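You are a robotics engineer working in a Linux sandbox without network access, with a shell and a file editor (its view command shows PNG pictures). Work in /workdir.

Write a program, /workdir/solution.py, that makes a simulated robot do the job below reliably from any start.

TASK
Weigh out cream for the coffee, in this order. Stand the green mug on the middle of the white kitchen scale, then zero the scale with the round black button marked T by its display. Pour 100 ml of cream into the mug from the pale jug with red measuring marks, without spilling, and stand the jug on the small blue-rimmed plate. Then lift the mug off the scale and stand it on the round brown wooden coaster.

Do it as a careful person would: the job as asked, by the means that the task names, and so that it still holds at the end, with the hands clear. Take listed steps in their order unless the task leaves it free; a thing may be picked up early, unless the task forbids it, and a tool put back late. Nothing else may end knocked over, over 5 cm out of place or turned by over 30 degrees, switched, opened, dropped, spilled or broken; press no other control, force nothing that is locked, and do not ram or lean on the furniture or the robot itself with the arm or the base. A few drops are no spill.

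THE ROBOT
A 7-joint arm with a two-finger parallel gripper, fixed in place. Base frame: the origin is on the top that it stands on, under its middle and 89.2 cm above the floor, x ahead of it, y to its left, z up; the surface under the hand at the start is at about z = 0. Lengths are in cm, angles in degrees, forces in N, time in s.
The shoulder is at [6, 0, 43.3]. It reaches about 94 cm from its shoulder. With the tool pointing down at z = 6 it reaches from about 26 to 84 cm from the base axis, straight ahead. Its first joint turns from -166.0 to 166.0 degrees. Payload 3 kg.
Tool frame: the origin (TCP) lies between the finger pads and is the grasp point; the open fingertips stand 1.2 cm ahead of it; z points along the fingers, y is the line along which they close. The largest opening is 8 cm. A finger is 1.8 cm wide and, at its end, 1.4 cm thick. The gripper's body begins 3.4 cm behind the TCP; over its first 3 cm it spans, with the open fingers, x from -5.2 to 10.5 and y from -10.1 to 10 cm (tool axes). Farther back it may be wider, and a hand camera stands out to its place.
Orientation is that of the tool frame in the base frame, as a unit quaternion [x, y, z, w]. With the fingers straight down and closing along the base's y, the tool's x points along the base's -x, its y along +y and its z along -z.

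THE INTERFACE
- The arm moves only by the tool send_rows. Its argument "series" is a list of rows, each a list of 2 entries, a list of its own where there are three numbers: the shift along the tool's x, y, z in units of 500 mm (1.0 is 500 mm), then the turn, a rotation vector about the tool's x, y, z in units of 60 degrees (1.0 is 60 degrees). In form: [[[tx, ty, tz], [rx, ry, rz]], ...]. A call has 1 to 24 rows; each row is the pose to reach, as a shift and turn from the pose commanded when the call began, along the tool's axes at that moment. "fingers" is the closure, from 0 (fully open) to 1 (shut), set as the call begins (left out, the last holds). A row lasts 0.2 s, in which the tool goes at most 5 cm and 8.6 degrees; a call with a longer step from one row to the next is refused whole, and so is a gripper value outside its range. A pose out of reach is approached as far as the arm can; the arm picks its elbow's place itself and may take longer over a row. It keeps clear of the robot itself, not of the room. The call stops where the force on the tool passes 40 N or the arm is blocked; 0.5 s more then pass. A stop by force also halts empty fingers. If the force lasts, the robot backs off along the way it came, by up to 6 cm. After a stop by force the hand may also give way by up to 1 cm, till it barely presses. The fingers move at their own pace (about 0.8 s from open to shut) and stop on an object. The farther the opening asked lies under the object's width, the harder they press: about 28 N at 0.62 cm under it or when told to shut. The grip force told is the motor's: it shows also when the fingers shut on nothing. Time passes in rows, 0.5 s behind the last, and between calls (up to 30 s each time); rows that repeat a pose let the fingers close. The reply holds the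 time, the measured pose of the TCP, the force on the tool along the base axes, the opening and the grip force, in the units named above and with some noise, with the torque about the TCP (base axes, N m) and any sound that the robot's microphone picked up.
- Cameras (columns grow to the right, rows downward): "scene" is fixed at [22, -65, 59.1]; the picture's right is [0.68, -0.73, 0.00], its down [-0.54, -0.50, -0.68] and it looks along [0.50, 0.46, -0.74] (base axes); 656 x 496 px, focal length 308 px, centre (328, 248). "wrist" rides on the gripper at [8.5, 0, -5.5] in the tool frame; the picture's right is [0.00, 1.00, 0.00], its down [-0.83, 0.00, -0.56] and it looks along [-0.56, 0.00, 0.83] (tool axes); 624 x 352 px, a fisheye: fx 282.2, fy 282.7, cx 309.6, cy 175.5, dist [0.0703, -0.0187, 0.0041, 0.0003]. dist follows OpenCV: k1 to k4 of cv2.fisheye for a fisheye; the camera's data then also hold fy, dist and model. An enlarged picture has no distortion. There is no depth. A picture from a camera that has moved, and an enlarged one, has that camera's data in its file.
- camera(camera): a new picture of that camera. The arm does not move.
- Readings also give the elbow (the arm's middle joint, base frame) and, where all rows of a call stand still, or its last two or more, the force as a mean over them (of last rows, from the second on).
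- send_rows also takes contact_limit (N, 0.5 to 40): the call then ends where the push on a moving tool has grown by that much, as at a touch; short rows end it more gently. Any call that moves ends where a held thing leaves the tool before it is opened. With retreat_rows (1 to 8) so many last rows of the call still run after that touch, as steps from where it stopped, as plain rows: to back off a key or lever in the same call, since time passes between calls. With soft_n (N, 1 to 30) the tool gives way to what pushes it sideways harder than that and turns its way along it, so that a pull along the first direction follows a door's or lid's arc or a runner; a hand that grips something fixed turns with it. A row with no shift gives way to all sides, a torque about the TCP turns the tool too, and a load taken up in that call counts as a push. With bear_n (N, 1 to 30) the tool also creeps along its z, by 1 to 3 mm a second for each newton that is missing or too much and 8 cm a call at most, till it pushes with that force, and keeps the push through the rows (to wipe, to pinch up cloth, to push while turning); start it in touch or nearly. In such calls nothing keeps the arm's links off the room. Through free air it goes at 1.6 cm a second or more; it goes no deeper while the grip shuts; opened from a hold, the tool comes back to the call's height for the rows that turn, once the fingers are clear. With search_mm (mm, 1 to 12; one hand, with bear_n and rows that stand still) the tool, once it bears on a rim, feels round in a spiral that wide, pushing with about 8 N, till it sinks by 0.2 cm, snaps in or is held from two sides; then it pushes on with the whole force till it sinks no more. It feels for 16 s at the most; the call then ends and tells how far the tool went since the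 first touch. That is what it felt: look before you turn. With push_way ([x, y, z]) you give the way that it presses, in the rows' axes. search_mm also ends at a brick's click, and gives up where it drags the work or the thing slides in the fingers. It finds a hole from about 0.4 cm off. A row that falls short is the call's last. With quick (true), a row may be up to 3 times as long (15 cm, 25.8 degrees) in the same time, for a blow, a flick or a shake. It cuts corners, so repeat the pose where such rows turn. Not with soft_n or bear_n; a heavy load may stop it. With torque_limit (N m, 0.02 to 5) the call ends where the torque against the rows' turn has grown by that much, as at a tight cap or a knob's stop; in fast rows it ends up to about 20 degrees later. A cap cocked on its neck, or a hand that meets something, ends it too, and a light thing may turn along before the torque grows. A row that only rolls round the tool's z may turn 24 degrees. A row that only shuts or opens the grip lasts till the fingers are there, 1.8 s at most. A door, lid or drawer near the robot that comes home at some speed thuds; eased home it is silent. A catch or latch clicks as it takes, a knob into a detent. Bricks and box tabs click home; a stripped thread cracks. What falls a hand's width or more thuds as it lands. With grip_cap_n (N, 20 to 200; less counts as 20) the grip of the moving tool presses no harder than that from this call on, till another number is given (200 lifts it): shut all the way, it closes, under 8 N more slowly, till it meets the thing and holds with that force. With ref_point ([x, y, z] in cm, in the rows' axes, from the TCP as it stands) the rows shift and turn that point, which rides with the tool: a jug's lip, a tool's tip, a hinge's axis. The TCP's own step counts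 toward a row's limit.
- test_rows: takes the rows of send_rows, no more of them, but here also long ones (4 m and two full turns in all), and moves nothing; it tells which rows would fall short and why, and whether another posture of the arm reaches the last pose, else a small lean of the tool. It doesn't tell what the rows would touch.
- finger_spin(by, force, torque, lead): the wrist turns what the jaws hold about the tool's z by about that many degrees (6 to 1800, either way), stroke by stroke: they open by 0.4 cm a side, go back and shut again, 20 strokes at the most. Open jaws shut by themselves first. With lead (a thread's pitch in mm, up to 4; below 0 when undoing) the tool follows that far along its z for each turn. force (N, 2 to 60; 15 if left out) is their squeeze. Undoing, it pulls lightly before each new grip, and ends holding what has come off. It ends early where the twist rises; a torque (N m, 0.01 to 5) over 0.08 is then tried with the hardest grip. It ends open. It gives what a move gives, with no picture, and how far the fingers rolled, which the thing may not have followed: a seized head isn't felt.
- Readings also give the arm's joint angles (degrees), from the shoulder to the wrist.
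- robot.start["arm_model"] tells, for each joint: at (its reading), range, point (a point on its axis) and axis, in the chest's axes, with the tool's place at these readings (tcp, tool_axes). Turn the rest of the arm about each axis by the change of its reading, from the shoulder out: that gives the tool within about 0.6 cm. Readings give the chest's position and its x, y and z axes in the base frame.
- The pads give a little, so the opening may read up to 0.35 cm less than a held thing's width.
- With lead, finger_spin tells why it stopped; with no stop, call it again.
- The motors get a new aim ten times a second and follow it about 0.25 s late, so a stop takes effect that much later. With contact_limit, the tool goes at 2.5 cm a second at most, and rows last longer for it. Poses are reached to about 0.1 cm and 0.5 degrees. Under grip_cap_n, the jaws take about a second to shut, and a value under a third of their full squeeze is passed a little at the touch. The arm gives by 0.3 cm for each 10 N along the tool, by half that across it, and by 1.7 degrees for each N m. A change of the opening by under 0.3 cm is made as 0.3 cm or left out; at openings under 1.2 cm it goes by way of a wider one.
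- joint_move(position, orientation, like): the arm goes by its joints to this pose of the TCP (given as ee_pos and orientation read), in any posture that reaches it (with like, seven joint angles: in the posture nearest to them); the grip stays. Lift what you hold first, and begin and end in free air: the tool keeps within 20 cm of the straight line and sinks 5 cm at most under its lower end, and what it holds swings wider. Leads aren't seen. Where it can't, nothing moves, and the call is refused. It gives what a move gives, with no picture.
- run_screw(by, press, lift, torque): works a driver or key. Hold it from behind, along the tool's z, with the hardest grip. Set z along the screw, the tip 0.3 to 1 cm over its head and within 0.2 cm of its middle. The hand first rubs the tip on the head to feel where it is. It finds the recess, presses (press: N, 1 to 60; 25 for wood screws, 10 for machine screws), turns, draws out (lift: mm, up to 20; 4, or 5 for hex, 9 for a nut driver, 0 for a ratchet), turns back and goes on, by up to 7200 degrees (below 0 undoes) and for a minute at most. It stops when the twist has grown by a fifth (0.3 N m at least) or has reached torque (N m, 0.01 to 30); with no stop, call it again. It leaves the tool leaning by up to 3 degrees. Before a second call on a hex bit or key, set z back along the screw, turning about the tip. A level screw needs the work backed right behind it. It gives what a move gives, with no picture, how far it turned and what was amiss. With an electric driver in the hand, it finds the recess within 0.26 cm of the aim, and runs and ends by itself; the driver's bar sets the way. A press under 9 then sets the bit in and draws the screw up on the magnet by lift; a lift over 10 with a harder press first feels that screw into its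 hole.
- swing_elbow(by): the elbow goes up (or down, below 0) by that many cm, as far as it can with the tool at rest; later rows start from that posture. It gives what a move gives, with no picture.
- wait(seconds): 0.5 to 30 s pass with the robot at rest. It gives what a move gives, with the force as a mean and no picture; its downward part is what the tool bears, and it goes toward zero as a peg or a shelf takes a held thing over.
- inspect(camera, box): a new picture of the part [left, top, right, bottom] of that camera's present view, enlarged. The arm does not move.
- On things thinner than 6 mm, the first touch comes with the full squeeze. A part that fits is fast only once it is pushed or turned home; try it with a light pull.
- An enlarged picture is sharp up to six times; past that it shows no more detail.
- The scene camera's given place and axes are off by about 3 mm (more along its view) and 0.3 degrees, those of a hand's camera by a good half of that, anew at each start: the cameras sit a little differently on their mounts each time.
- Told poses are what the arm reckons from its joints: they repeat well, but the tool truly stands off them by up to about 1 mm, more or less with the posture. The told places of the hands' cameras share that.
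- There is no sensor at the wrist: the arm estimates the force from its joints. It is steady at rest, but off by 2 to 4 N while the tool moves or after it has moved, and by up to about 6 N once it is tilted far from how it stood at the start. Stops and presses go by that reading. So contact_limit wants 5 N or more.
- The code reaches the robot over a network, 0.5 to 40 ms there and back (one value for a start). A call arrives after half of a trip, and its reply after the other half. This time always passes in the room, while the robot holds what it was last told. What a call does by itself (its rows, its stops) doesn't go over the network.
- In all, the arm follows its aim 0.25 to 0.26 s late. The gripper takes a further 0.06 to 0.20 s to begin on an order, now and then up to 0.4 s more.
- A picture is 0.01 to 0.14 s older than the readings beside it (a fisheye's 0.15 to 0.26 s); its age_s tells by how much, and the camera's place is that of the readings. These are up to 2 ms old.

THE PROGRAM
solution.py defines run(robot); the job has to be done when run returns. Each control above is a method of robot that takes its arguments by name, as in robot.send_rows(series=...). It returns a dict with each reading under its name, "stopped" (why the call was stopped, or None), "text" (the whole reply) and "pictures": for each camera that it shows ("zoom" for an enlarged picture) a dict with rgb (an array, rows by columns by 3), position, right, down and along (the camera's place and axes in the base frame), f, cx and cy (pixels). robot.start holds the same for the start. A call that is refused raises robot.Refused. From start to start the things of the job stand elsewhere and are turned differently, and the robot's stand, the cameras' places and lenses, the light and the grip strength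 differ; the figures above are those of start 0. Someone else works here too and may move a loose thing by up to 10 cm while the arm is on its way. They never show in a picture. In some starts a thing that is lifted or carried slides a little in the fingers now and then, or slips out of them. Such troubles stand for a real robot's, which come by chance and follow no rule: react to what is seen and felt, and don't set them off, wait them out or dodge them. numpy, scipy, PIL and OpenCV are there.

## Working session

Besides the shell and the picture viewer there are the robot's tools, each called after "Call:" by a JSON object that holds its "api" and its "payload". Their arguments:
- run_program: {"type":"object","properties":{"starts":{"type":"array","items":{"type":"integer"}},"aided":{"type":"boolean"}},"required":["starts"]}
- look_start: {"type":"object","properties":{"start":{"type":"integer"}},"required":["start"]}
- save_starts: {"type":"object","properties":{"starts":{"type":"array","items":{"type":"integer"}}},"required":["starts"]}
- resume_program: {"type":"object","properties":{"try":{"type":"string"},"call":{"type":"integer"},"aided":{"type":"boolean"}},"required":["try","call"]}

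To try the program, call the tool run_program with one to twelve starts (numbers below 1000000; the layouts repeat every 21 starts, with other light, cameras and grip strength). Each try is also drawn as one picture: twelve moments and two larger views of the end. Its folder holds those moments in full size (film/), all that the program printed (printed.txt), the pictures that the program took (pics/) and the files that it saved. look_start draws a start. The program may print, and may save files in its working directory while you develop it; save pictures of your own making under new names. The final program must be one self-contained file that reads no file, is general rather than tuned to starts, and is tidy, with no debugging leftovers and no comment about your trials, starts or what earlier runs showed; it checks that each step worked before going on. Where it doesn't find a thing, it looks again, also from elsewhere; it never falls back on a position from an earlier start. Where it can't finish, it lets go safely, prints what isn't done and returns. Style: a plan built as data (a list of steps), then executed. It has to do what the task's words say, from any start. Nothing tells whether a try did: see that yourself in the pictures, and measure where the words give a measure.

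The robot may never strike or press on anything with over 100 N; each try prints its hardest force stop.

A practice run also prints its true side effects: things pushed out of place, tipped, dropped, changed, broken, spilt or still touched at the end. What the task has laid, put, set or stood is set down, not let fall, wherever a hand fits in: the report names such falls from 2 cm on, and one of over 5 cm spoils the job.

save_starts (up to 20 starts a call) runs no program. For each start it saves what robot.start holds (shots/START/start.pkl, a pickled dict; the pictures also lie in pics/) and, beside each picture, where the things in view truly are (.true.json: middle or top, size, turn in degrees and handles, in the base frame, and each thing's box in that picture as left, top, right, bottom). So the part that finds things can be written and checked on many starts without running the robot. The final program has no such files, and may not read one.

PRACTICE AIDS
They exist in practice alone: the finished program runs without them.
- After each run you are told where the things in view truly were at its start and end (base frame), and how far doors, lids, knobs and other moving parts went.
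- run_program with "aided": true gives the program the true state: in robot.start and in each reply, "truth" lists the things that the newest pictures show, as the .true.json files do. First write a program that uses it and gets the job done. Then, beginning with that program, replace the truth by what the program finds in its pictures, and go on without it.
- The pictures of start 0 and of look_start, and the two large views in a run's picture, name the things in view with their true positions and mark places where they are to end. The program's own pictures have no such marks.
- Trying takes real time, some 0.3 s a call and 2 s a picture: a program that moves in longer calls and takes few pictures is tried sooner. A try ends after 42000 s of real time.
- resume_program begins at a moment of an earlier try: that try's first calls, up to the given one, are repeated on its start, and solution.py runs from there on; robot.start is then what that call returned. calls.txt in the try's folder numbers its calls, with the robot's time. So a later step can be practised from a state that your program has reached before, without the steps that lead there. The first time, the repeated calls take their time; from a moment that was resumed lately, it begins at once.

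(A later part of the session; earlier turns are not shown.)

```bash
cd /workdir; ls; ls dev runs; wc -l src/*; cat dev/build.sh; cat src/a_head.py src/b_sight.py
```

```text
dev
pics
runs
shots
solution.py
src
start0
dev:
base.py
bench.py
build.sh
crutch.py
ctl.py
e1.py
e2.py
e3.py
e4.py
e5.py
e6.py
exp1.py
exp2.py
fitnull.py
flow.py
glyphs.py
hooks.py
lib.py
m.png
m2.png
meas.py
mont.py
ov.py
ov0.png
ov1.png
ov2.png
ov3.png
show.py
showlog.py
st.py
t1.py
t10.py
t2.py
t3.py
t4.py
t5.py
t6.py
t7.py
t8.py
t9.py
tdet.py
tplan.py
view.py

runs:
003_start0
004_start0
005_start0
006_start0
007_start0
008_start0
009_start0
010_start0
011_start0
012_start0
013_start0
013_start1
013_start2
014_start1
014_start10
014_start13
014_start19
014_start2
014_start20
014_start4
014_start5
014_start6
014_start7
014_start8
014_start9
015_start11
015_start12
015_start13
015_start14
015_start15
015_start17
015_start18
015_start2
015_start4
015_start7
015_start8
015_start9
016_start12
016_start13
016_start14
016_start2
016_start4
016_start7
016_start8
016_start9
017_start25
017_start28
017_start29
017_start30
017_start31
017_start32
017_start4
017_start7
017_start8
017_start9
  154 src/a_head.py
  265 src/b_sight.py
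  477 src/c_plan.py
  132 src/d_arm.py
  413 src/e_job.py
 1441 total
#!/bin/sh
# build.sh [dev]: joins the parts into solution.py
cd /workdir
python3 - "$@" <<'P'
import sys,glob
s='\n\n\n'.join(open(f).read().strip('\n') for f in sorted(glob.glob('src/*.py')))+'\n'
for f in sys.argv[1:]: s+=open('dev/%s.py'%f).read()
compile(s,'solution.py','exec'); open('solution.py','w').write(s); print(s.count('\n'),'lines')
P
"""Weigh 100 ml of cream into the green mug.

Mug and jug are both wider than the jaws and swing when pinched by their handles, so they
are held by the wall, just under the rim. Things are found by fitting their outlines to the
pictures; every arm motion is simulated before it is sent; the pour is steered by the scale's
display. Lengths are in cm and angles in radians unless a name or comment says otherwise.
"""
import copy
import functools
from dataclasses import dataclass, replace

import cv2
import numpy as np
from scipy.spatial.transform import Rotation

rad = np.radians
UP = np.array([0.0, 0.0, 1.0])

TARGET_GRAMS = 100          # cream weighs 1 g per ml
TOLERANCE_GRAMS = 5


class Trouble(Exception):
    """A step did not work out; it may be tried again."""


class Hopeless(Trouble):
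    """Going on could only do harm."""


# ---------------------------------------------------------------------------------------------
# Shapes of the things
# ---------------------------------------------------------------------------------------------

@dataclass(frozen=True)
class Vessel:
    profile: tuple          # (radius, height) of the outside, from foot to rim
    handle: tuple           # (radius, height) along the handle's centre line
    wall: float
    pinch_radius: float     # where the middle of the wall lies between the pads
    pinch_depth: float      # how far under the rim the TCP goes
    flare: float            # the wall's outward slope there

    @property
    def rim(self):
        return self.profile[-1][0]

    @property
    def height(self):
        return self.profile[-1][1]

    @property
    def girth(self):
        return max(r for r, _ in self.profile)


VESSELS = {
    "mug": Vessel(profile=((3.3, 0.0), (4.6, 1.9), (4.75, 4.0), (4.2, 6.0), (3.65, 8.1), (3.95, 9.8)),
                  handle=((4.3, 8.25), (6.1, 8.25), (7.2, 7.5), (7.6, 5.0), (7.2, 4.1), (5.0, 2.5)),
                  wall=0.45, pinch_radius=3.55, pinch_depth=0.8, flare=rad(8)),
    "jug": Vessel(profile=((4.15, 0.0), (4.2, 4.0), (4.25, 8.0), (4.3, 12.0)),
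                  handle=((4.6, 10.0), (6.9, 10.0), (7.9, 9.2), (8.0, 4.8), (7.4, 3.9), (4.6, 3.1)),
                  wall=0.2, pinch_radius=4.15, pinch_depth=1.8, flare=0.0),
}
HANDLE_RADIUS = 0.57
DISCS = {"plate": ((6.0, 0.0), (8.8, 1.6), (8.8, 2.0)), "coaster": ((4.6, 0.0), (4.6, 0.8))}     # profiles
FOOTPRINT = {"scale": 8.5, "plate": 8.8, "mug": 4.7, "jug": 4.3, "coaster": 4.6}
# The scale's frame: x runs along the display's text, y from the display to the pan.
SCALE_HALF, SCALE_CORNER, SCALE_TOP = (8.5, 11.0), 2.0, 1.8
PAN = np.array([0.0, 1.8, SCALE_TOP])
BUTTON, BUTTON_RADIUS = np.array([5.5, -8.6, 2.1]), 0.9
DISPLAY, DISPLAY_HALF = np.array([0.0, -8.6, SCALE_TOP]), (3.0, 1.2)


@dataclass
class Thing:
    """Where a thing stands: the middle of its foot, and the way its handle or x axis points."""
    name: str
    at: np.ndarray
    yaw: float = 0.0
    score: float = 0.0

    def point(self, local):
        return self.at + np.asarray(local) @ turn_z(self.yaw).T

    @property
    def top(self):
        """The place on it where a vessel is to stand."""
        if self.name == "scale":
            return self.point(PAN)
        return self.at + DISCS[self.name][-1][1] * UP


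# ---------------------------------------------------------------------------------------------
# Geometry
# ---------------------------------------------------------------------------------------------

def unit(v):
    return v / np.maximum(np.linalg.norm(v, axis=-1, keepdims=True), 1e-9)


def heading(angle):
    return np.stack([np.cos(angle), np.sin(angle), np.zeros_like(angle, dtype=float)], -1)


def bearing(v):
    return np.arctan2(v[..., 1], v[..., 0])


def wrap(angle):
    return (angle + np.pi) % (2 * np.pi) - np.pi


def apart(a, b):
    """Level distance."""
    return np.linalg.norm((a - b)[..., :2], axis=-1)


def turn_about(axis, angle):
    angle = np.asarray(angle, float)
    i, j = (axis + 1) % 3, (axis + 2) % 3
    m = np.zeros(angle.shape + (3, 3))
    m[..., axis, axis] = 1
    m[..., i, i] = m[..., j, j] = np.cos(angle)
    m[..., j, i] = np.sin(angle)
    m[..., i, j] = -m[..., j, i]
    return m


def turn_y(angle):
    return turn_about(1, angle)


def turn_z(angle):
    return turn_about(2, angle)


def apply(m, v):
    return (m @ v[..., None])[..., 0]


def inverse(m):
    return np.swapaxes(m, -1, -2)


def combinations(*axes):
    return [a.ravel() for a in np.meshgrid(*axes, indexing="ij")]


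def ramp(value, low, high):
    """0 at low, 1 at high."""
    return np.clip((value - low) / (high - low), 0, 1)


# ---------------------------------------------------------------------------------------------
# Seeing: outlines of the known shapes are laid over the pictures and moved until they fit
# ---------------------------------------------------------------------------------------------

# Colours are (log brightness, warmth, greenness): the range in which each thing's colour lies,
# and how it differs from what is round it.
WHITE, CREAM = ((4.9, -0.4, -0.08), (5.7, 0.3, 0.13)), ((4.5, -0.4, -0.05), (5.7, 0.3, 0.14))
GREEN, BLACK = ((2.0, -0.5, 0.17), (5.4, 0.8, 1.5)), ((2.0, -0.5, -0.1), (3.9, 0.5, 1.5))
YELLOW = ((4.5, 0.15, 0.1), (5.5, 0.8, 0.33))
COLOURS = {"scale": [WHITE], "plate": [WHITE], "jug": [CREAM], "mug": [GREEN, BLACK], "coaster": [YELLOW]}
CONTRAST = {"scale": (0, -8, 0), "plate": (0, -8, 0), "jug": (0, -9, 0),
            "mug": (-1.5, 0, 6.0), "coaster": (-2.0, 2.0, 8.0)}
BALL = 1.08 * unit(np.array([p for p in np.ndindex(3, 3, 3) if p != (1, 1, 1)]) - 1.0)


def ring(radius, height, half=(0.0, 0.0)):
    """A level circle, or a rectangle with corners rounded by radius."""
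    round_ = heading((np.arange(48) + 0.5) * np.pi / 24)
    return radius * round_ + np.sign(round_) * [*half, 0] + height * UP


def body_pieces(name):
    """Point clouds whose convex hulls make up a thing, less its handle."""
    if name == "scale":
        rings = [ring(SCALE_CORNER, z, np.subtract(SCALE_HALF, SCALE_CORNER)) for z in (0.4, SCALE_TOP)]
    else:
        rings = [ring(r, z) for r, z in (VESSELS[name].profile if name in VESSELS else DISCS[name])]
    return [np.vstack(pair) for pair in zip(rings, rings[1:])]


def handle_pieces(name):
    balls = [np.array([r, 0, z]) + HANDLE_RADIUS * BALL for r, z in VESSELS[name].handle] if name in VESSELS else []
    return [np.vstack(pair) for pair in zip(balls, balls[1:])]


def placed_pieces(name, at, axes):
    return [at + piece @ axes.T for piece in body_pieces(name) + handle_pieces(name)]


def fill_hull(canvas, pixels, value):
    hull = cv2.convexHull(np.round(8 * pixels).astype(np.int32))
    cv2.fillConvexPoly(canvas, hull, value, shift=3)


def outline(pieces, eye, count):
    """Points on the outline of the pieces as seen from eye, and the outward normals there."""
    cloud = np.vstack(pieces)
    along = unit(cloud.mean(0) - eye)
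    right = unit(np.cross(along, [0.02, 0.03, 1]))
    axes = np.stack([right, np.cross(along, right), along], 1)

    def flat(points):
        local = (points - eye) @ axes
        return local[:, :2] / np.maximum(local[:, 2:], 0.5)

    zoom = 190 / np.abs(flat(cloud)).max()
    mask = np.zeros((401, 401), np.uint8)
    for piece in pieces:
        fill_hull(mask, 200 + zoom * flat(piece), 1)
    edge = max(cv2.findContours(mask, cv2.RETR_EXTERNAL, cv2.CHAIN_APPROX_NONE)[0], key=len)[:, 0] - 200.0
    pick = np.linspace(0, len(edge), count, endpoint=False).astype(int)
    tangent = unit(np.roll(edge, -7, 0) - np.roll(edge, 7, 0))[pick]
    rays = unit(np.column_stack([edge[pick] / zoom, np.ones(count)]) @ axes.T)
    normals = unit(np.cross(rays, tangent @ axes[:, :2].T))
    # Each point gets the depth of the corner that lies nearest to its ray.
    depths = rays @ (cloud - eye).T
    nearest = np.argmax(depths / np.linalg.norm(cloud - eye, axis=1), 1)
    return eye + rays * depths[np.arange(count), nearest, None], normals


class Picture:
    def __init__(self, data):
        self.rgb = data["rgb"]
        self.eye = np.array(data["position"], float)
        self.axes = np.array([data["right"], data["down"], data["along"]], float).T
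        self.focal = np.array([data["f"], data.get("fy", data["f"])])
        self.centre = np.array([data["cx"], data["cy"]]) - 0.5
        self.fisheye = data["dist"] if data.get("model") == "fisheye" else None
        self.size = np.array(self.rgb.shape[1::-1])
        self.cover = np.full(self.rgb.shape[:2], -1, np.float32)     # height of what is in the way
        self.blurred = {}
        if self.fisheye is not None:
            rows, columns = np.indices(self.cover.shape)
            self.cover[np.hypot(columns - self.centre[0], rows - self.centre[1]) > 1.12 * self.focal[0]] = 1e3

    def pixels(self, points):
        local = (points - self.eye) @ self.axes
        if self.fisheye is None:
            return self.centre + self.focal * local[..., :2] / np.maximum(local[..., 2:], 0.1)
        aside = np.maximum(np.hypot(local[..., :1], local[..., 1:2]), 1e-9)
        angle = np.arctan2(aside, local[..., 2:])
        bent = angle * np.polyval([*self.fisheye[::-1], 1], angle * angle)
        return self.centre + self.focal * local[..., :2] * (bent / aside)

    def behind(self, pieces, in_front=False):
        """The same picture, with the parts that these pieces hide marked."""
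        other = copy.copy(self)
        other.cover = self.cover.copy()
        for piece in pieces:
            ahead = piece[unit(piece - self.eye) @ self.axes[:, 2] > 0.15]
            if len(ahead) > 2:
                layer = np.full_like(other.cover, -1)
                fill_hull(layer, self.pixels(ahead), 1e3 if in_front else float(piece[:, 2].max()))
                np.maximum(other.cover, layer, out=other.cover)
        return other

    def colours(self, blur):
        """Log brightness, warmth and greenness, blurred by about so many pixels."""
        level = int(np.round(2 * np.log2(np.clip(blur, 0.5, 12))))
        if level not in self.blurred:
            red, green, blue = cv2.split(np.log(self.rgb.astype(np.float32) + 12))
            maps = cv2.merge([(red + green + blue) / 3, red - blue, 2 * green - red - blue])
            self.blurred[level] = cv2.GaussianBlur(maps, (0, 0), 2 ** (level / 2))
        return self.blurred[level]

    def sample(self, image, points):
        """The image's values at a table of points, and which of the points are in view."""
        pixels = self.pixels(points).astype(np.float32)
        cover = cv2.remap(self.cover, pixels, None, cv2.INTER_NEAREST, borderValue=1e3)
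        return cv2.remap(image, pixels, None, cv2.INTER_LINEAR), cover < points[..., 2] + 0.5

    def contrast(self, points, normals, reach, weights):
        """Per row of edge points: the contrast across the edge (up to 1 a point), and how many show."""
        pixels_per_cm = self.focal[0] / np.linalg.norm(points[0].mean(0) - self.eye)
        reach = max(reach, 0.9 / pixels_per_cm)
        colours = self.colours(0.5 * reach * pixels_per_cm)
        inner, inner_seen = self.sample(colours, points - reach * normals)
        outer, outer_seen = self.sample(colours, points + reach * normals)
        seen = inner_seen & outer_seen
        return (seen * np.tanh((inner - outer) @ np.float32(weights))).sum(1), seen.sum(1)

    def off_colour(self, points, name):
        """Per row of points: how many show a colour that the thing does not have."""
        colours, seen = self.sample(self.colours(1.5), points)
        for low, high in COLOURS[name]:
            seen &= cv2.inRange(colours, low, high) == 0
        return seen.sum(1)


def near_lip(name, eye, count):
    """The inner edge of a vessel's rim on the side of the eye, where the shaded inside begins."""
    vessel = VESSELS[name]
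    round_ = heading(bearing(eye) + np.linspace(-1.2, 1.2, count))
    points = (vessel.rim - vessel.wall) * round_ + vessel.height * UP
    return points, unit(np.cross(points - eye, np.cross(UP, round_)))


def match(pictures, name, at, axes, reach, count=48):
    """How well a thing fits the pictures (up to about 1) in each of several poses near each other."""
    total = seen = 0
    middle = len(at) // 2
    for picture in pictures:
        eye = (picture.eye - at[middle]) @ axes[middle]
        points, normals = outline(body_pieces(name), eye, count)
        edges = [(points, normals, CONTRAST[name])]
        if name in VESSELS:
            edges.append((*near_lip(name, eye, count // 4), (-6, 0, 0)))
        for edge, across, weights in edges:
            contrast, shown = picture.contrast(at[:, None] + edge @ inverse(axes), across @ inverse(axes), reach, weights)
            total, seen = total + contrast, seen + shown
        inside = 0.55 * points + 0.45 * points.mean(0)
        total = total - picture.off_colour(at[:, None] + inside @ inverse(axes), name)
    return total / (seen + 0.2 * count)


def best_near(pictures, name, centre, taken, half=12.0):
    """The best place for a thing in the square round centre, clear of the prisms that are taken."""
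    x, y = combinations(*[np.arange(-half, half + 0.1, 1.0)] * 2)
    at = centre + np.stack([x, y, 0 * x], 1)
    crowded = prism_distance(at + 0.3 * UP, taken) < FOOTPRINT[name] - 1
    best = Thing(name, centre, score=-1.0)
    for yaw in rad(np.arange(0, 180, 10) if name == "scale" else [0]):
        scores = match(pictures, name, at, turn_z(yaw + 0 * x), 1.0, 32) - 2 * crowded
        if scores.max() > best.score:
            best = Thing(name, at[scores.argmax()], yaw, scores.max())
    return best


def refine(pictures, thing):
    """Home in on the best fit by ever finer steps."""
    x, y, turn = combinations(*[np.arange(-2, 3)] * 2, np.arange(-2, 3) if thing.name == "scale" else [0])
    for step in (0.5, 0.25, 0.12, 0.06, 0.03):
        at, yaw = thing.at + step * np.stack([x, y, 0 * x], 1), thing.yaw + turn * step / 12
        scores = match(pictures, thing.name, at, turn_z(yaw), max(1.2 * step, 0.2), 160)
        best = scores.argmax()
        thing = Thing(thing.name, at[best], yaw[best], scores[best])
    return thing


def facing(picture, thing):
    """The thing with its true yaw, which the outline of its body leaves open."""
    if thing.name == "scale":
        marks = np.array([BUTTON + [0.5, 0, 0], BUTTON - [0.5, 0, 0], DISPLAY + [2.6, 0, 0], DISPLAY - [2.6, 0, 0]])
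        yaws = thing.yaw + np.array([0, np.pi])
        colours, seen = picture.sample(picture.colours(1), thing.at + marks @ inverse(turn_z(yaws)))
        return replace(thing, yaw=wrap(yaws[np.argmin(np.where(seen, colours[..., 0], 5.2).sum(1))]))
    if thing.name in DISCS:
        return thing
    past_body = picture.behind([thing.at + piece for piece in body_pieces(thing.name)], in_front=True)
    yaws, scores = rad(np.arange(-180, 180, 4)), []
    for yaw in yaws:
        points, normals = outline([thing.at + piece @ turn_z(yaw).T for piece in handle_pieces(thing.name)], picture.eye, 60)
        contrast, seen = past_body.contrast(points[None], normals[None], 0.4, CONTRAST[thing.name])
        scores.append(contrast[0] - 0.2 * seen[0])
    return replace(thing, yaw=yaws[np.argmax(scores)])


# The display's signs 0 to 9, g and minus, side by side; a character is 0.12 cm.
FONT = """
...++++.......+++......++++......++++........+++...++++++++....++++....++++++++...+++++......++++....................
..######....+####....+######+..+######+.....+###+..#######+...######+.+########+.+######+..+######...................
.+##++##+..######....###++###.+###++###.....####+..###+......+##++###..+++++###..###++###..###++##+..................
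+##+..+##..+++###....##+..+##..++...+##....+####+..##+.......##+...+........##+.+##+..+##.+##+..+##...+###++#+.......
+##+..+##+....###.........+##.......###...+#####+..##++++...+##+...........+##...##+..+##.+##...+##+.+########.......
+##+..+##+....##+........+##+.....+###+...##.+##+..#######+.+######+......+##+...+##+###+.+##+..+##+.###..+###.......
+##+..+##+....###.......+###.....+###+...+#+.+##+..###+####.+#######+.....###.....######...###++###+.###...###.......
+##+..+##+....##+......+###.......+###+.+##..+##+..++...+##++##+..+##+...+##+....###++###..+#######+.##+...###..++++.
+##+..+##+....###.....+##+..........+##+###++####+.......##++##+..+##+...+##....+##+..+##+..+++++##+.##+...###..####.
+##+..+##.....###....+##+......++...+##+##########.+....+##++##+..+##+...##+....+##....##+......+##..###...###..++++.
.###.+##+.....###....###+.....+##+..+##+.+++++##+.+##+..###..###..+##...+##+....+##+..+##+.##+.+##+..###+.+###.......
..######...########++########+.#######+......+##+..#######+..+######+...+##+.....#######+..+######...+########.......
..+###+....+#######++########...+####+........++....+####+....++###+....+##.......+####+....+###+......++++###.......
...........................................................................................................###.......
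.....................................................................................................+##+++##+.......
......................................................................................................######+........
.......................................................................................................++++..........
"""
FONT_STEP, TEXT_WIDTH = 0.12, 5.13         # longer texts are shrunk to this width


@functools.cache
def display_texts():
    """Every reading from -999 to 999 g, and how the display would look for it, sharp and blurred."""
    sheet = np.array([[".+#".index(c) / 2 for c in row] for row in FONT.split()], np.float32)
    signs = dict(zip("0123456789g-", np.split(sheet, [*range(10, 101, 10), 111], 1)))
    signs[" "] = np.zeros((len(sheet), 5), np.float32)
    values, looks = np.arange(-999, 1000), []
    for value in values:
        text = np.hstack([signs[c] for c in f"{value} g"])
        size = min(1, TEXT_WIDTH / FONT_STEP / text.shape[1])
        warp = np.array([[size, 0, 23 - size * (text.shape[1] - 1) / 2], [0, size, 9 - size * 8]])
        look = cv2.warpAffine(text, warp, (47, 19))
        looks.append([cv2.GaussianBlur(look, (0, 0), blur).ravel() for blur in (0.7, 1.4)])
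    looks = np.array(looks)
    return values, unit(looks - looks.mean(2, keepdims=True))


def read_display(picture, scale):
    """The grams that the display shows, or None unless the reading is beyond doubt."""
    step = FONT_STEP / 3
    y, x = np.mgrid[2.8:-2.801:-step, -4.6:4.601:step]
    green, seen = picture.sample(picture.rgb[..., 1].astype(np.float32), scale.point(DISPLAY + np.dstack([x, y, 0 * x])))
    green = cv2.GaussianBlur(green, (0, 0), 1.2) + 1
    ground = cv2.morphologyEx(green, cv2.MORPH_CLOSE, np.ones((19, 19), np.uint8))
    panel = np.pad(np.zeros((61, 151), np.float32), 10, constant_values=1)
    top, left = np.add(cv2.minMaxLoc(cv2.matchTemplate(ground, panel, cv2.TM_CCOEFF_NORMED))[3][::-1], [13, 16])
    ink = 1 - green / ground
    crops = np.array([ink[top + dy:top + dy + 57:3, left + dx:left + dx + 141:3].ravel()
                      for dy in range(-5, 6) for dx in range(-5, 6)])
    values, looks = display_texts()
    likeness = (looks.reshape(-1, crops.shape[1]) @ unit(crops - crops.mean(1, keepdims=True)).T)
    misfit = 1 - likeness.reshape(len(values), -1).max(1)
    best, second = np.argsort(misfit)[:2]
    sure = seen[top:top + 52, left:left + 141].all() and misfit[best] < min(0.12, 0.85 * misfit[second])
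    return int(values[best]) if sure else None
```

```bash
cd /workdir; cat src/c_plan.py
```

```text
# ---------------------------------------------------------------------------------------------
# The arm's model: kinematics and clearance, for many postures at once
# ---------------------------------------------------------------------------------------------

SHOULDER = np.array([6.0, 0.0, 43.3])
CAMERA_IN_TOOL = np.array([8.5, 0.0, -5.5])
CAMERA_AXES = Rotation.from_matrix(np.array([[0, 1, 0], [-0.8261, 0, -0.5636],
                                             [-0.5636, 0, 0.8261]]).T).as_matrix()
FINGERTIP = 1.2

# Obstacles are upright prisms: x, y, yaw, half length, half width, rounding, bottom, top.
STAND_PLATE = (-2.5, 4.0, 0, 17.5, 17.0, 0, 7.0, 10.0)
STAND = [STAND_PLATE, (0, 0, 0, 0, 0, 10.0, 0, 7.0), (6, 0, 0, 0, 0, 7.2, 10.0, 37.0),
         (-2, 0, 0, 4.5, 5.5, 3.0, 10.0, 22.0), (-17, 17, 0, 0, 0, 4.0, 10.0, 150.0)]

# Balls that fill the hand (tool frame: x, y, z, radius): fingers, body, camera, wrist.
HAND_BALLS = np.array(
    [(0, s * 2.0, 0.3, 1.0) for s in (-1, 1)] + [(0, s * 2.9, -2.0, 1.2) for s in (-1, 1)]
    + [(0, y, -5.2, 2.3) for y in np.linspace(-8.4, 8.4, 7)]
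    + [(0, y, -8.8, 2.9) for y in np.linspace(-7.8, 7.8, 5)]
    + [(-4.0, 0, -6.3, 2.6), (9.2, 0, -6.6, 2.1), (5.6, 0, -8.5, 1.5)]
    + [(0, -6.0, -13.0, 3.8), (0, 0, -14.0, 5.0), (0, 0, -19.0, 5.0), (0, 0, -23.0, 5.2)])
# Balls on the links: joint whose point they start from, (joint, cm along its axis) twice, radius.
FOREARM_BALLS = [(4, (4, 0), (5, 0), 5.6), (4, (4, 0), (5, 8), 4.8), (4, (4, -9), (5, 7.5), 4.0),
                 (4, (4, -18), (5, 4), 5.0), (4, (4, -27), (5, 0), 6.0)]
ELBOW_BALLS = [(3, (3, 4.5), (3, 0), 6.5), (3, (3, -4.5), (3, 0), 6.5)]
UPPER_ARM_BALLS = [(1, (1, 6.3), (2, 0), 6.5), (1, (1, -6.3), (2, 0), 6.5),
                   (1, (2, 11), (2, 0), 6.3), (1, (2, 21), (2, 0), 6.0), (1, (1, -3), (0, -8), 6.8)]


def prisms(thing):
    """The obstacles that a thing makes; for a vessel the handle comes last."""
    x, y, z = thing.at
    if thing.name == "scale":
        return [(x, y, thing.yaw, *SCALE_HALF, 0, 0, SCALE_TOP + 0.2)]
    if thing.name in DISCS:
        radius, height = DISCS[thing.name][-1]
        return [(x, y, 0, 0, 0, radius, 0, height)]
    v = VESSELS[thing.name]
    hx, hy, _ = thing.point([6.2, 0, 0])
    return [(x, y, 0, 0, 0, v.girth, z, z + 0.6 * v.height), (x, y, 0, 0, 0, v.rim, z, z + v.height),
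            (hx, hy, thing.yaw, 1.8, 0, HANDLE_RADIUS, z + 2.5, z + v.handle[0][1] + HANDLE_RADIUS)]


def prism_distance(points, obstacles, flat=0.0):
    """From each point (widened to a level disc of radius flat) to the nearest obstacle."""
    x, y, z = (points[..., i].astype(np.float32) for i in range(3))
    nearest = np.full(x.shape, 1e3, np.float32)
    flat = np.asarray(flat, np.float32)
    for ox, oy, yaw, length, width, rounding, bottom, top in np.asarray(obstacles, np.float32):
        dx, dy = x - ox, y - oy
        if length or width:
            c, s = np.cos(yaw), np.sin(yaw)
            dx, dy = (np.maximum(np.abs(c * dx + s * dy) - length, 0),
                      np.maximum(np.abs(c * dy - s * dx) - width, 0))
        side = np.maximum(np.sqrt(dx * dx + dy * dy) - rounding - flat, 0)
        height = np.maximum(np.maximum(bottom - z, z - top), 0)
        np.minimum(nearest, side * side + height * height, out=nearest)
    return np.sqrt(nearest)


def shortage(margin, least, ample):
    """The cost of a margin: nothing where it is ample, infinite where it is under the least."""
    return np.where(margin < least, np.inf, ramp(margin, ample, least) ** 2)


class ArmModel:
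    def __init__(self, start):
        model, chest = start["arm_model"], np.array(start["chest axes"]).T
        origin = np.array(start["chest position"])
        self.rest = rad(model["at"])
        self.low, self.high = rad(model["range"]).T
        self.points = np.array(model["point"]) @ chest.T + origin
        self.axes = unit(np.array(model["axis"]) @ chest.T)
        self.tcp = chest @ model["tcp"] + origin
        self.tool = Rotation.from_matrix(chest @ np.array(model["tool_axes"]).T).as_matrix()
        self.cross = np.array([np.cross(np.eye(3), a) for a in self.axes])

    def forward(self, q):
        """Tool position and axes, and each joint's point and axis."""
        n = len(q)
        turn, shift = np.tile(np.eye(3), (n, 1, 1)), np.zeros((n, 3))
        points, axes = np.empty((n, 7, 3)), np.empty((n, 7, 3))
        sine, versine = np.sin(q - self.rest), 1 - np.cos(q - self.rest)
        for i, k in enumerate(self.cross):
            flat = turn.reshape(-1, 3)
            points[:, i] = (flat @ self.points[i]).reshape(n, 3) + shift
            axes[:, i] = (flat @ self.axes[i]).reshape(n, 3)
            turn = (turn + sine[:, i, None, None] * (flat @ k).reshape(n, 3, 3)
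                    + versine[:, i, None, None] * (flat @ k @ k).reshape(n, 3, 3))
            shift = points[:, i] - turn @ self.points[i]
        return turn @ self.tcp + shift, turn @ self.tool, points, axes

    def reach(self, q, p, axes, rounds):
        """Move the joints as little as possible to the pose, as the arm itself does in rows."""
        for round_ in range(rounds + 1):
            state = now, now_axes, points, joint_axes = self.forward(q)
            twist = 0.5 * np.cross(now_axes, axes, axis=-2).sum(-1)
            error = np.concatenate([(p - now) / 30, twist], 1)
            if round_ == rounds:
                aligned = (now_axes * axes).sum((1, 2)) > 2
                return q, np.where(aligned, 30 * np.linalg.norm(error, axis=1), np.inf), state
            jacobian = np.concatenate([np.cross(joint_axes, now[:, None] - points) / 30, joint_axes], 2)
            gram = inverse(jacobian) @ jacobian + 1e-4 * np.eye(6)
            step = (jacobian @ np.linalg.solve(gram, error[..., None]))[..., 0]
            step *= np.minimum(1, 0.4 / np.maximum(np.abs(step).max(1, keepdims=True), 1e-9))
            q = np.clip(q + step, self.low, self.high)

    def solve(self, p, axes, swivel):
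        """Elbow-up postures for the poses, with the elbow swung aside by about swivel."""
        azimuth = bearing(p - 15 * axes[..., 2] - SHOULDER)
        roll = wrap(azimuth - bearing(axes[..., 1]) + np.pi / 2 + rad(45)) - rad(45)
        q = np.tile(rad([0.0, 25, 0, 120, 0, 50, 0]), (len(p), 1))
        q[:, 0], q[:, 2], q[:, 6] = azimuth - 0.8 * swivel, swivel, roll
        return self.reach(np.clip(q, self.low, self.high), p, axes, 25)

    @staticmethod
    def link_balls(state, table):
        _, _, points, axes = state
        centres = [points[:, j] + s * axes[:, a] + t * axes[:, b] for j, (a, s), (b, t), _ in table]
        return np.stack(centres, 1), np.array([row[-1] for row in table])

    def outer_balls(self, state):
        """Hand and forearm."""
        hand = state[0][:, None] + HAND_BALLS[:, :3] @ inverse(state[1])
        forearm, radii = self.link_balls(state, FOREARM_BALLS)
        return np.concatenate([hand, forearm], 1), np.concatenate([HAND_BALLS[:, 3], radii])

    def all_balls(self, state):
        parts = [self.outer_balls(state), self.link_balls(state, ELBOW_BALLS + UPPER_ARM_BALLS)]
        return np.concatenate([c for c, _ in parts], 1), np.concatenate([r for _, r in parts])

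    def cost(self, q, state, obstacles, least=0.6, ample=3.0):
        """How near each posture comes to the joints' ends, to the robot itself and to things."""
        ends = np.minimum(q - self.low, self.high - q)
        cost = shortage(ends, rad(2), rad(14)).sum(1) + shortage(q[:, 3], rad(31), rad(50))
        centres, radii = self.outer_balls(state)
        inner, inner_radii = self.link_balls(state, UPPER_ARM_BALLS)
        square = ((centres ** 2).sum(2)[:, :, None] + (inner ** 2).sum(2)[:, None]
                  - 2 * centres @ inverse(inner))
        own = (np.sqrt(square[:, :-1]) - radii[:-1, None] - inner_radii).min((1, 2))
        own = np.minimum(own, (prism_distance(centres, STAND) - radii).min(1))
        elbow, elbow_radii = self.link_balls(state, ELBOW_BALLS)
        own = np.minimum(own, (prism_distance(elbow, STAND) - elbow_radii).min(1))
        things = np.minimum(prism_distance(centres, obstacles), centres[..., 2]) - radii
        return cost + shortage(own, 1.5, 5.0) + shortage(things.min(1), least, ample)

    def transit(self, start, goal, obstacles):
        """Postures through which the joints can go from start to goal in free air, or None."""
        middle = (start + goal) / 2
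        raised = middle - rad([0, 25, 0, 10, 0, 0, 0])
        spread = np.random.default_rng(0).normal(size=(150, 7)) * rad([15, 15, 15, 15, 20, 20, 5])
        vias = np.clip(np.vstack([middle, raised, raised + spread]), self.low + 0.1, self.high - 0.1)
        t = np.linspace(0, 1, 13)[1:, None, None]
        q = np.concatenate([start + t * (vias - start), vias + t[:-1] * (goal - vias)]).reshape(-1, 7)
        cost = self.cost(q, self.forward(q), obstacles, 1.5, 7.0).reshape(-1, len(vias))
        cost = cost.mean(0) + 0.4 * np.linalg.norm(vias - middle, axis=1)
        best = np.argmin(cost)
        if not np.isfinite(cost[best]):
            return None
        corners = [start, goal] if best == 0 else [start, vias[best], goal]
        return [q for a, b in zip(corners, corners[1:]) for q in self.hops(a, b)]

    def hops(self, a, b):
        """Cut a joint move into pieces in which the tool neither bulges nor sags much."""
        t = np.linspace(0, 1, 9)[:, None]
        p = self.forward(a + t * (b - a))[0]
        bulge = np.linalg.norm(p - (p[0] + t * (p[-1] - p[0])), axis=1).max()
        if bulge < 12 and p[:, 2].min() > min(p[0, 2], p[-1, 2]) - 2.5:
            return [b]
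        return self.hops(a, (a + b) / 2) + self.hops((a + b) / 2, b)


# ---------------------------------------------------------------------------------------------
# Planning
#
# A path is a list of keys (x, y, z, yaw, tilt) for a frame that rides with the tool. For a held
# vessel that frame stands in the middle of its foot, with x pointing away from the fingers.
# ---------------------------------------------------------------------------------------------

APPROACH = 9.0              # the fingers come down on a wall from this far above
DOWN = np.diag([-1.0, 1.0, -1.0])
CARRY_LOW, CARRY_HIGH = 4.0, 15.0
TILT_WATCH, TILT_MAX = rad(30), rad(76)


def key(at, yaw, tilt=0.0):
    at, yaw, tilt = np.asarray(at, float), np.asarray(yaw, float), np.asarray(tilt, float)
    shape = np.broadcast_shapes(at.shape[:-1], yaw.shape, tilt.shape)
    return np.concatenate([np.broadcast_to(at, shape + (3,)), np.broadcast_to(yaw, shape)[..., None],
                           np.broadcast_to(tilt, shape)[..., None]], -1)


def raised(keys, height):
    return keys + np.multiply.outer(height, [0, 0, 1, 0, 0])


def key_axes(keys):
    return turn_z(keys[..., 3]) @ turn_y(keys[..., 4])


def tool_pose(keys, offset, grip):
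    axes = key_axes(keys)
    return keys[..., :3] + apply(axes, offset), axes @ grip


def wall_grip(vessel, lean, side):
    """The tool's place and axes in the vessel's frame: pads on the wall, leaning along it."""
    upright = turn_z(side * np.pi / 2) @ DOWN
    grip = turn_y(-vessel.flare) @ upright @ turn_y(lean)
    room = 3.4 * np.cos(lean) - 1.9 * np.abs(np.sin(lean)) - 0.4        # under the hand's body
    depth = np.minimum(vessel.pinch_depth, room)
    return np.stack([np.full_like(lean, -vessel.pinch_radius), 0 * lean, vessel.height - depth], -1), grip


def pour_key(mouth, yaw, tilt):
    """The jug's key at this tilt: its lip over the mug's mouth, its wall just clear of the rim."""
    mug, jug = VESSELS["mug"], VESSELS["jug"]
    short = np.interp(tilt, rad([0, 15, 30, 42]), [6.6, 3.8, 1.2, 0.2])
    above = (0.9 + (mug.rim - short) * np.cos(tilt)) / np.sin(np.maximum(tilt, TILT_WATCH))
    above = np.where(tilt < TILT_WATCH, np.interp(tilt, rad([0, 30]), [4.6, 6.56]), np.maximum(above, 2.9))
    lip = mouth - short[..., None] * heading(yaw) + above[..., None] * UP
    return key(lip - apply(turn_z(yaw) @ turn_y(tilt), np.array([jug.rim, 0, jug.height])), yaw, tilt)


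def way_out(at, vessel):
    """The level shift that lets a vessel rise past the edge of the robot's stand."""
    x, y, _, length, width = STAND_PLATE[:5]
    away = at[:2] - np.clip(at[:2], [x - length, y - width], [x + length, y + width])
    return np.append(unit(away) * max(0.0, vessel.girth + 1.5 - np.linalg.norm(away)), 0)


def load_discs(vessel):
    """Level discs (x, y, z, disc radius, thickness) that fill a vessel; its handle along x."""
    radii, heights = np.array(vessel.profile).T
    body = [(0, 0, z, np.interp(z, heights, radii), 0) for z in np.linspace(0, vessel.height, 9)]
    return np.array(body + [(r, 0, z, 0, HANDLE_RADIUS + 0.2) for r, z in vessel.handle[1:5]])


@dataclass
class Options:
    """Many candidate ways at once, each simulated up to the same stage."""
    q: np.ndarray           # the posture reached
    cost: np.ndarray
    offset: np.ndarray      # the tool's place in the riding frame
    grip: np.ndarray        # the tool's axes in the riding frame
    handle: np.ndarray      # the handle's bearing in the riding frame
    family: np.ndarray      # options with the same grasp share this number
    first_q: np.ndarray     # the posture in which the first path begins
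    paths: list             # per stage, the keys of every option

    def __len__(self):
        return len(self.cost)

    def __getitem__(self, index):
        fields = {name: value[index] for name, value in vars(self).items() if name != "paths"}
        return Options(paths=[path[index] for path in self.paths], **fields)

    @property
    def end(self):
        return self.paths[-1][:, -1]

    def times(self, *choices):
        """Every option with every combination of the choices."""
        index, *values = combinations(np.arange(len(self)), *choices)
        return (self[index], *values)

    def best(self, count, per_family=None):
        order = np.argsort(self.cost)
        if per_family:
            rank = np.zeros(len(self), int)
            for family in np.unique(self.family):
                members = order[self.family[order] == family]
                rank[members] = np.arange(len(members))
            order = order[rank[order] < per_family]
        return self[order[:count]]


class Planner:
    def __init__(self, model, things):
        self.model, self.things = model, things

    def obstacles(self, *without):
        return [p for name, thing in self.things.items() if name not in without for p in prisms(thing)]

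    def begin(self, keys, offset, grip, handle, cost):
        """Options for all postures that reach these keys."""
        n = len(keys)
        offset, grip, handle = np.broadcast_to(offset, (n, 3)), np.broadcast_to(grip, (n, 3, 3)), handle + np.zeros(n)
        index, swivel = combinations(np.arange(len(keys)), rad([0, -45, 45]))
        q, miss, _ = self.model.solve(*tool_pose(keys[index], offset[index], grip[index]), swivel)
        cost = cost[index] + 0.15 * q[:, 2] ** 2 + 0.1 * q[:, 4] ** 2
        options = Options(q, cost, offset[index], grip[index], handle[index], index, q, [keys[index, None]])
        return options[miss < 0.05]

    def follow(self, options, keys, obstacles, load=None, load_obstacles=(), least=0.6):
        """Simulate the rows along the keys; keep the options that get through."""
        keys = np.stack([options.end] + list(keys), 1)
        options = replace(options, paths=options.paths + [keys])
        worst = np.zeros(len(options))
        for leg in range(keys.shape[1] - 1):
            if not len(options):
                break
            span = options.paths[-1][:, leg + 1] - options.paths[-1][:, leg]
            steps = np.ceil(np.maximum(np.linalg.norm(span[:, :3], axis=1) / 3.5,
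                                       np.abs(span[:, 3:]).max(1) / rad(11)) + 1e-6)
            q = options.q.copy()
            for step in range(1, int(steps.max()) + 1):
                live = np.flatnonzero((steps >= step) & np.isfinite(worst))
                if not len(live):
                    break
                now = options.paths[-1][live, leg] + span[live] * (step / steps[live, None])
                pose = tool_pose(now, options.offset[live], options.grip[live])
                reached, miss, state = self.model.reach(q[live], *pose, 3)
                cost = self.model.cost(reached, state, obstacles, least)
                cost += shortage(rad(35) - np.abs(reached - q[live]).max(1), 0, rad(15))
                if load is not None:
                    cost += self.load_cost(now, options.handle[live], load, load_obstacles)
                worst[live] = np.maximum(worst[live], np.where(miss < 0.1, cost, np.inf))
                q[live] = reached
            alive = np.isfinite(worst)
            options, worst = replace(options, q=q)[alive], worst[alive]
        return replace(options, cost=options.cost + worst)

    @staticmethod
    def load_cost(keys, handle, discs, obstacles):
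        axes = key_axes(keys) @ turn_z(handle)
        centres = keys[:, None, :3] + discs[:, :3] @ inverse(axes)
        stand = (prism_distance(centres, STAND, discs[:, 3]) - discs[:, 4]).min(1)
        things = (prism_distance(centres, obstacles, discs[:, 3]) - discs[:, 4]).min(1)
        return shortage(stand, 0.1, 2.0) + shortage(things, 0.4, 2.0)

    def views(self, points, distances, q):
        """Postures near q from which the wrist camera looks steeply down on the points."""
        yaw, tilt, distance = combinations(rad(np.arange(0, 360, 30)), rad([-12, 0, 10, 20]), distances)
        gaze = np.array([np.sin(rad(26)), 0, -np.cos(rad(26))])
        keys, offset = key(points.mean(0), yaw, tilt), -distance[:, None] * gaze - DOWN @ CAMERA_IN_TOOL
        p, axes = tool_pose(keys, offset, DOWN)
        sight = points[:, None] + np.geomspace(0.03, 0.9, 14)[:, None] * ((p + axes @ CAMERA_IN_TOOL)[:, None] - points)[:, :, None]
        blocked = (prism_distance(sight, STAND + self.obstacles()).min(2) < 0.05).mean(1)
        cost = 1.5 * ramp(tilt, rad(12), rad(-12)) + 6 * blocked + 0.03 * (distance - distances[0])
        options = self.begin(keys, offset, DOWN, 0.0, cost)
        cost = self.model.cost(options.q, self.model.forward(options.q), self.obstacles(), 4.0, 9.0)
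        options = replace(options, cost=options.cost + cost + 0.25 * np.linalg.norm(options.q - q, axis=1))
        return options[np.isfinite(cost)]

    def presses(self, point, q):
        """Ways to bring the shut fingertips down on a point."""
        yaw, tilt = combinations(rad(np.arange(0, 360, 15)), rad([0, 7, -7]))
        options = self.begin(key(point + 17 * UP, yaw, tilt), FINGERTIP * UP, DOWN, 0.0, 8 * np.abs(tilt))
        options = replace(options, cost=options.cost + 0.15 * np.linalg.norm(options.q - q, axis=1))
        return self.follow(options, [raised(options.end, -17)], self.obstacles("scale"))

    def grasps(self, name):
        """Ways to come down on the wall of a standing vessel."""
        thing, vessel = self.things[name], VESSELS[name]
        # The fingers keep off the handle, and so does the jug's lip, which lies opposite them.
        handles = np.arange(45, 136 if name == "jug" else 181, 15)
        handles = rad(np.concatenate([handles, -handles]) + 180.0)
        leans = rad([0, 12, -12, 24, -24, 33, -33] + ([42, -42] if name == "mug" else []))
        handle, lean, side = combinations(wrap(handles), leans, [-1, 1])
        offset, grip = wall_grip(vessel, lean, side)
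        keys = key(thing.at, thing.yaw - handle)
        cost = ((2.5 if name == "jug" else 1.2) * (lean / rad(33)) ** 2 + 0.3 * ramp(np.abs(handle), rad(115), rad(135))
                + (0.3 * ramp(np.abs(handle), rad(65), rad(45)) if name == "jug" else 0))
        options = self.begin(raised(keys, APPROACH), offset, grip, handle, cost)
        return self.follow(options, [raised(options.end, -APPROACH)],
                           self.obstacles(name) + prisms(thing)[-1:], least=0.2)

    def holding(self, q, at, yaw, offset, grip, handle):
        """The one option that the arm is in now."""
        return Options(q[None], np.zeros(1), offset[None], grip[None], np.array([handle]),
                       np.zeros(1, int), q[None], [key(at, yaw)[None, None]])

    def lift(self, options, name):
        out = np.append(way_out(options.end[0, :3], VESSELS[name]), [0, 0])
        start = options.end
        clear = max(CARRY_LOW - start[0, 2], 2.0)
        keys = [raised(start, 0.6), raised(start, 0.6) + out] if out.any() else []
        return self.follow(options, keys + [raised(start + out, clear)], self.obstacles(name))

    def carry(self, options, name, goal, yaw):
        """Routes to a point in the air: low and straight if possible, else round or over things."""
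        index, height, aside = combinations(np.arange(len(options)), [CARRY_LOW, CARRY_HIGH], [0, -9, 9, -18, 18])
        detour = 1.5 * (height > CARRY_LOW) + 0.035 * np.abs(aside)
        goal = np.broadcast_to(goal, (len(options), 3))
        done, found = np.zeros(len(options), bool), []
        for price in np.unique(detour):
            pick = (detour == price) & ~done[index]
            if not pick.any():
                continue
            rows, batch = index[pick], options[index[pick]]
            a, b = batch.end, key(goal[rows], yaw[rows])
            level = np.maximum(height[pick], np.minimum(a[:, 2], b[:, 2]))
            a_up, b_up = (raised(k, np.maximum(level - k[:, 2], 0)) for k in (a, b))
            middle = (a_up + b_up) / 2
            middle[:, :3] += aside[pick, None] * heading(bearing(b - a) + np.pi / 2)
            batch = replace(batch, cost=batch.cost + price + 0.12 * np.abs(b - a)[:, 3], family=rows)
            batch = self.follow(batch, [a_up, middle, b_up, b], self.obstacles(name),
                                load_discs(VESSELS[name]), self.obstacles(name))
            done[batch.family[batch.cost < options.cost[batch.family] + price + 1.2]] = True
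            found.append(replace(batch, family=options.family[batch.family]))
        return joined(found)

    def turned(self, options, at_end):
        """The options with each yaw that leaves the wrist within its range and within reach."""
        options, turn = options.times(rad(np.arange(-300, 301, 15)))
        yaw = options.end[:, 3] + turn
        p, axes = tool_pose(at_end(yaw), options.offset, options.grip)
        swing = wrap(bearing(p - SHOULDER) - bearing(options.end[:, :3] - SHOULDER))
        roll = options.q[:, 6] + swing - turn
        flange = p - 20.7 * axes[..., 2] - SHOULDER
        stretch = np.hypot((flange * axes[..., 2]).sum(1), np.linalg.norm(np.cross(flange, axes[..., 2]), axis=1) - 8.8)
        keep = (roll > self.model.low[6] - 0.3) & (roll < self.model.high[6] + 0.3) & (stretch < 72)
        return options[keep], yaw[keep]

    def set_downs(self, options, name, spot, yaw_cost=None, count=1500):
        """Ways to carry the vessel over the spot, stand it there and draw the fingers out."""
        out = way_out(spot, VESSELS[name])
        hover = spot + out + max(CARRY_LOW - spot[2], 2.5) * UP
        options, yaw = self.turned(options, lambda yaw: key(spot, yaw))
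        if yaw_cost is not None:
            options = replace(options, cost=options.cost + yaw_cost(yaw + options.handle))
        # Carrying is dear to simulate, so weed out the end poses that no posture suits first.
        q, miss, state = self.model.solve(*tool_pose(key(spot, yaw), options.offset, options.grip), 0.0)
        rough = np.minimum(self.model.cost(q, state, self.obstacles(name)), 4) + 4 * (miss > 0.05)
        order = np.argsort(options.cost + rough + 0.12 * np.abs(yaw - options.end[:, 3]))[:count]
        if not len(order):
            return options
        options = self.carry(options[order], name, hover, yaw[order])
        down = key(spot, options.end[:, 3])
        keys = [raised(down, 0.6) + np.append(out, [0, 0]), raised(down, 0.6)] if out.any() else []
        options = self.follow(options, keys + [down], self.obstacles(name),
                              load_discs(VESSELS[name])[-4:], [p for p in self.obstacles(name) if p[7] > 3] + STAND)
        return self.follow(options, [raised(options.end, APPROACH)], self.obstacles(name))

    def pours(self, options):
        """Ways to bring the jug beside the mug and tip it, with the display in view."""
        mug, scale = self.things["mug"], self.things["scale"]
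        mouth = mug.at + VESSELS["mug"].height * UP
        options, yaw = self.turned(options, lambda yaw: pour_key(mouth, yaw, 0 * yaw + rad(30)))
        hidden = sum(~self.wrist_sees_display(pour_key(mouth, yaw, 0 * yaw + tilt), options.offset, options.grip)
                     for tilt in rad([45, 58, 70]))
        over_handle = ramp(np.abs(wrap(yaw + np.pi - mug.yaw)), rad(60), rad(35))
        options = replace(options, cost=options.cost + 1.5 * hidden + 6 * over_handle)
        order = np.argsort(options.cost + 0.12 * np.abs(yaw - options.end[:, 3]))[:1500]
        if not len(order):
            return options
        options, yaw = options[order], yaw[order]
        options = self.carry(options, "jug", pour_key(mouth, yaw, 0 * yaw)[:, :3], yaw)
        yaw = options.end[:, 3]
        tilts = rad([15, 30, 42, 54, 65, 76, 65, 54, 42, 30, 15, 0])
        return self.follow(options, [pour_key(mouth, yaw, 0 * yaw + tilt) for tilt in tilts], self.obstacles("jug"),
                           load_discs(VESSELS["jug"])[-4:], self.obstacles("jug"), least=0.0)

    def wrist_sees_display(self, keys, offset, grip):
        """Whether the whole display shows past the mug and the held jug."""
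        p, axes = tool_pose(keys, offset, grip)
        eye = p + axes @ CAMERA_IN_TOOL
        corners = self.things["scale"].point(DISPLAY + np.array([(x, y, 0) for x in (-3.2, 3.2) for y in (-1.4, 1.4)]))
        rays = corners - eye[:, None]
        local = rays @ (axes @ CAMERA_AXES)
        off_axis = np.arctan2(np.linalg.norm(local[..., :2], axis=2), local[..., 2])
        spot = np.abs(unit(local[..., :2])) * off_axis[..., None]
        seen = (spot[..., 0] < rad(56)).all(1) & (spot[..., 1] < rad(32)).all(1)
        along = (eye[:, None, None] + rays[:, :, None] * np.linspace(0.1, 0.95, 22)[:, None]).reshape(len(p), -1, 3)
        jug = prisms(Thing("jug", np.zeros(3)))
        in_jug = (along - keys[:, None, :3]) @ key_axes(keys)
        return (seen & (prism_distance(in_jug, jug[:2]).min(1) > 0.3)
                & (prism_distance(along, prisms(self.things["mug"])).min(1) > 0.3))


def joined(parts):
    fields = {name: np.concatenate([vars(part)[name] for part in parts]) for name in vars(parts[0]) if name != "paths"}
    return Options(paths=[np.concatenate(stage) for stage in zip(*(part.paths for part in parts))], **fields)
```

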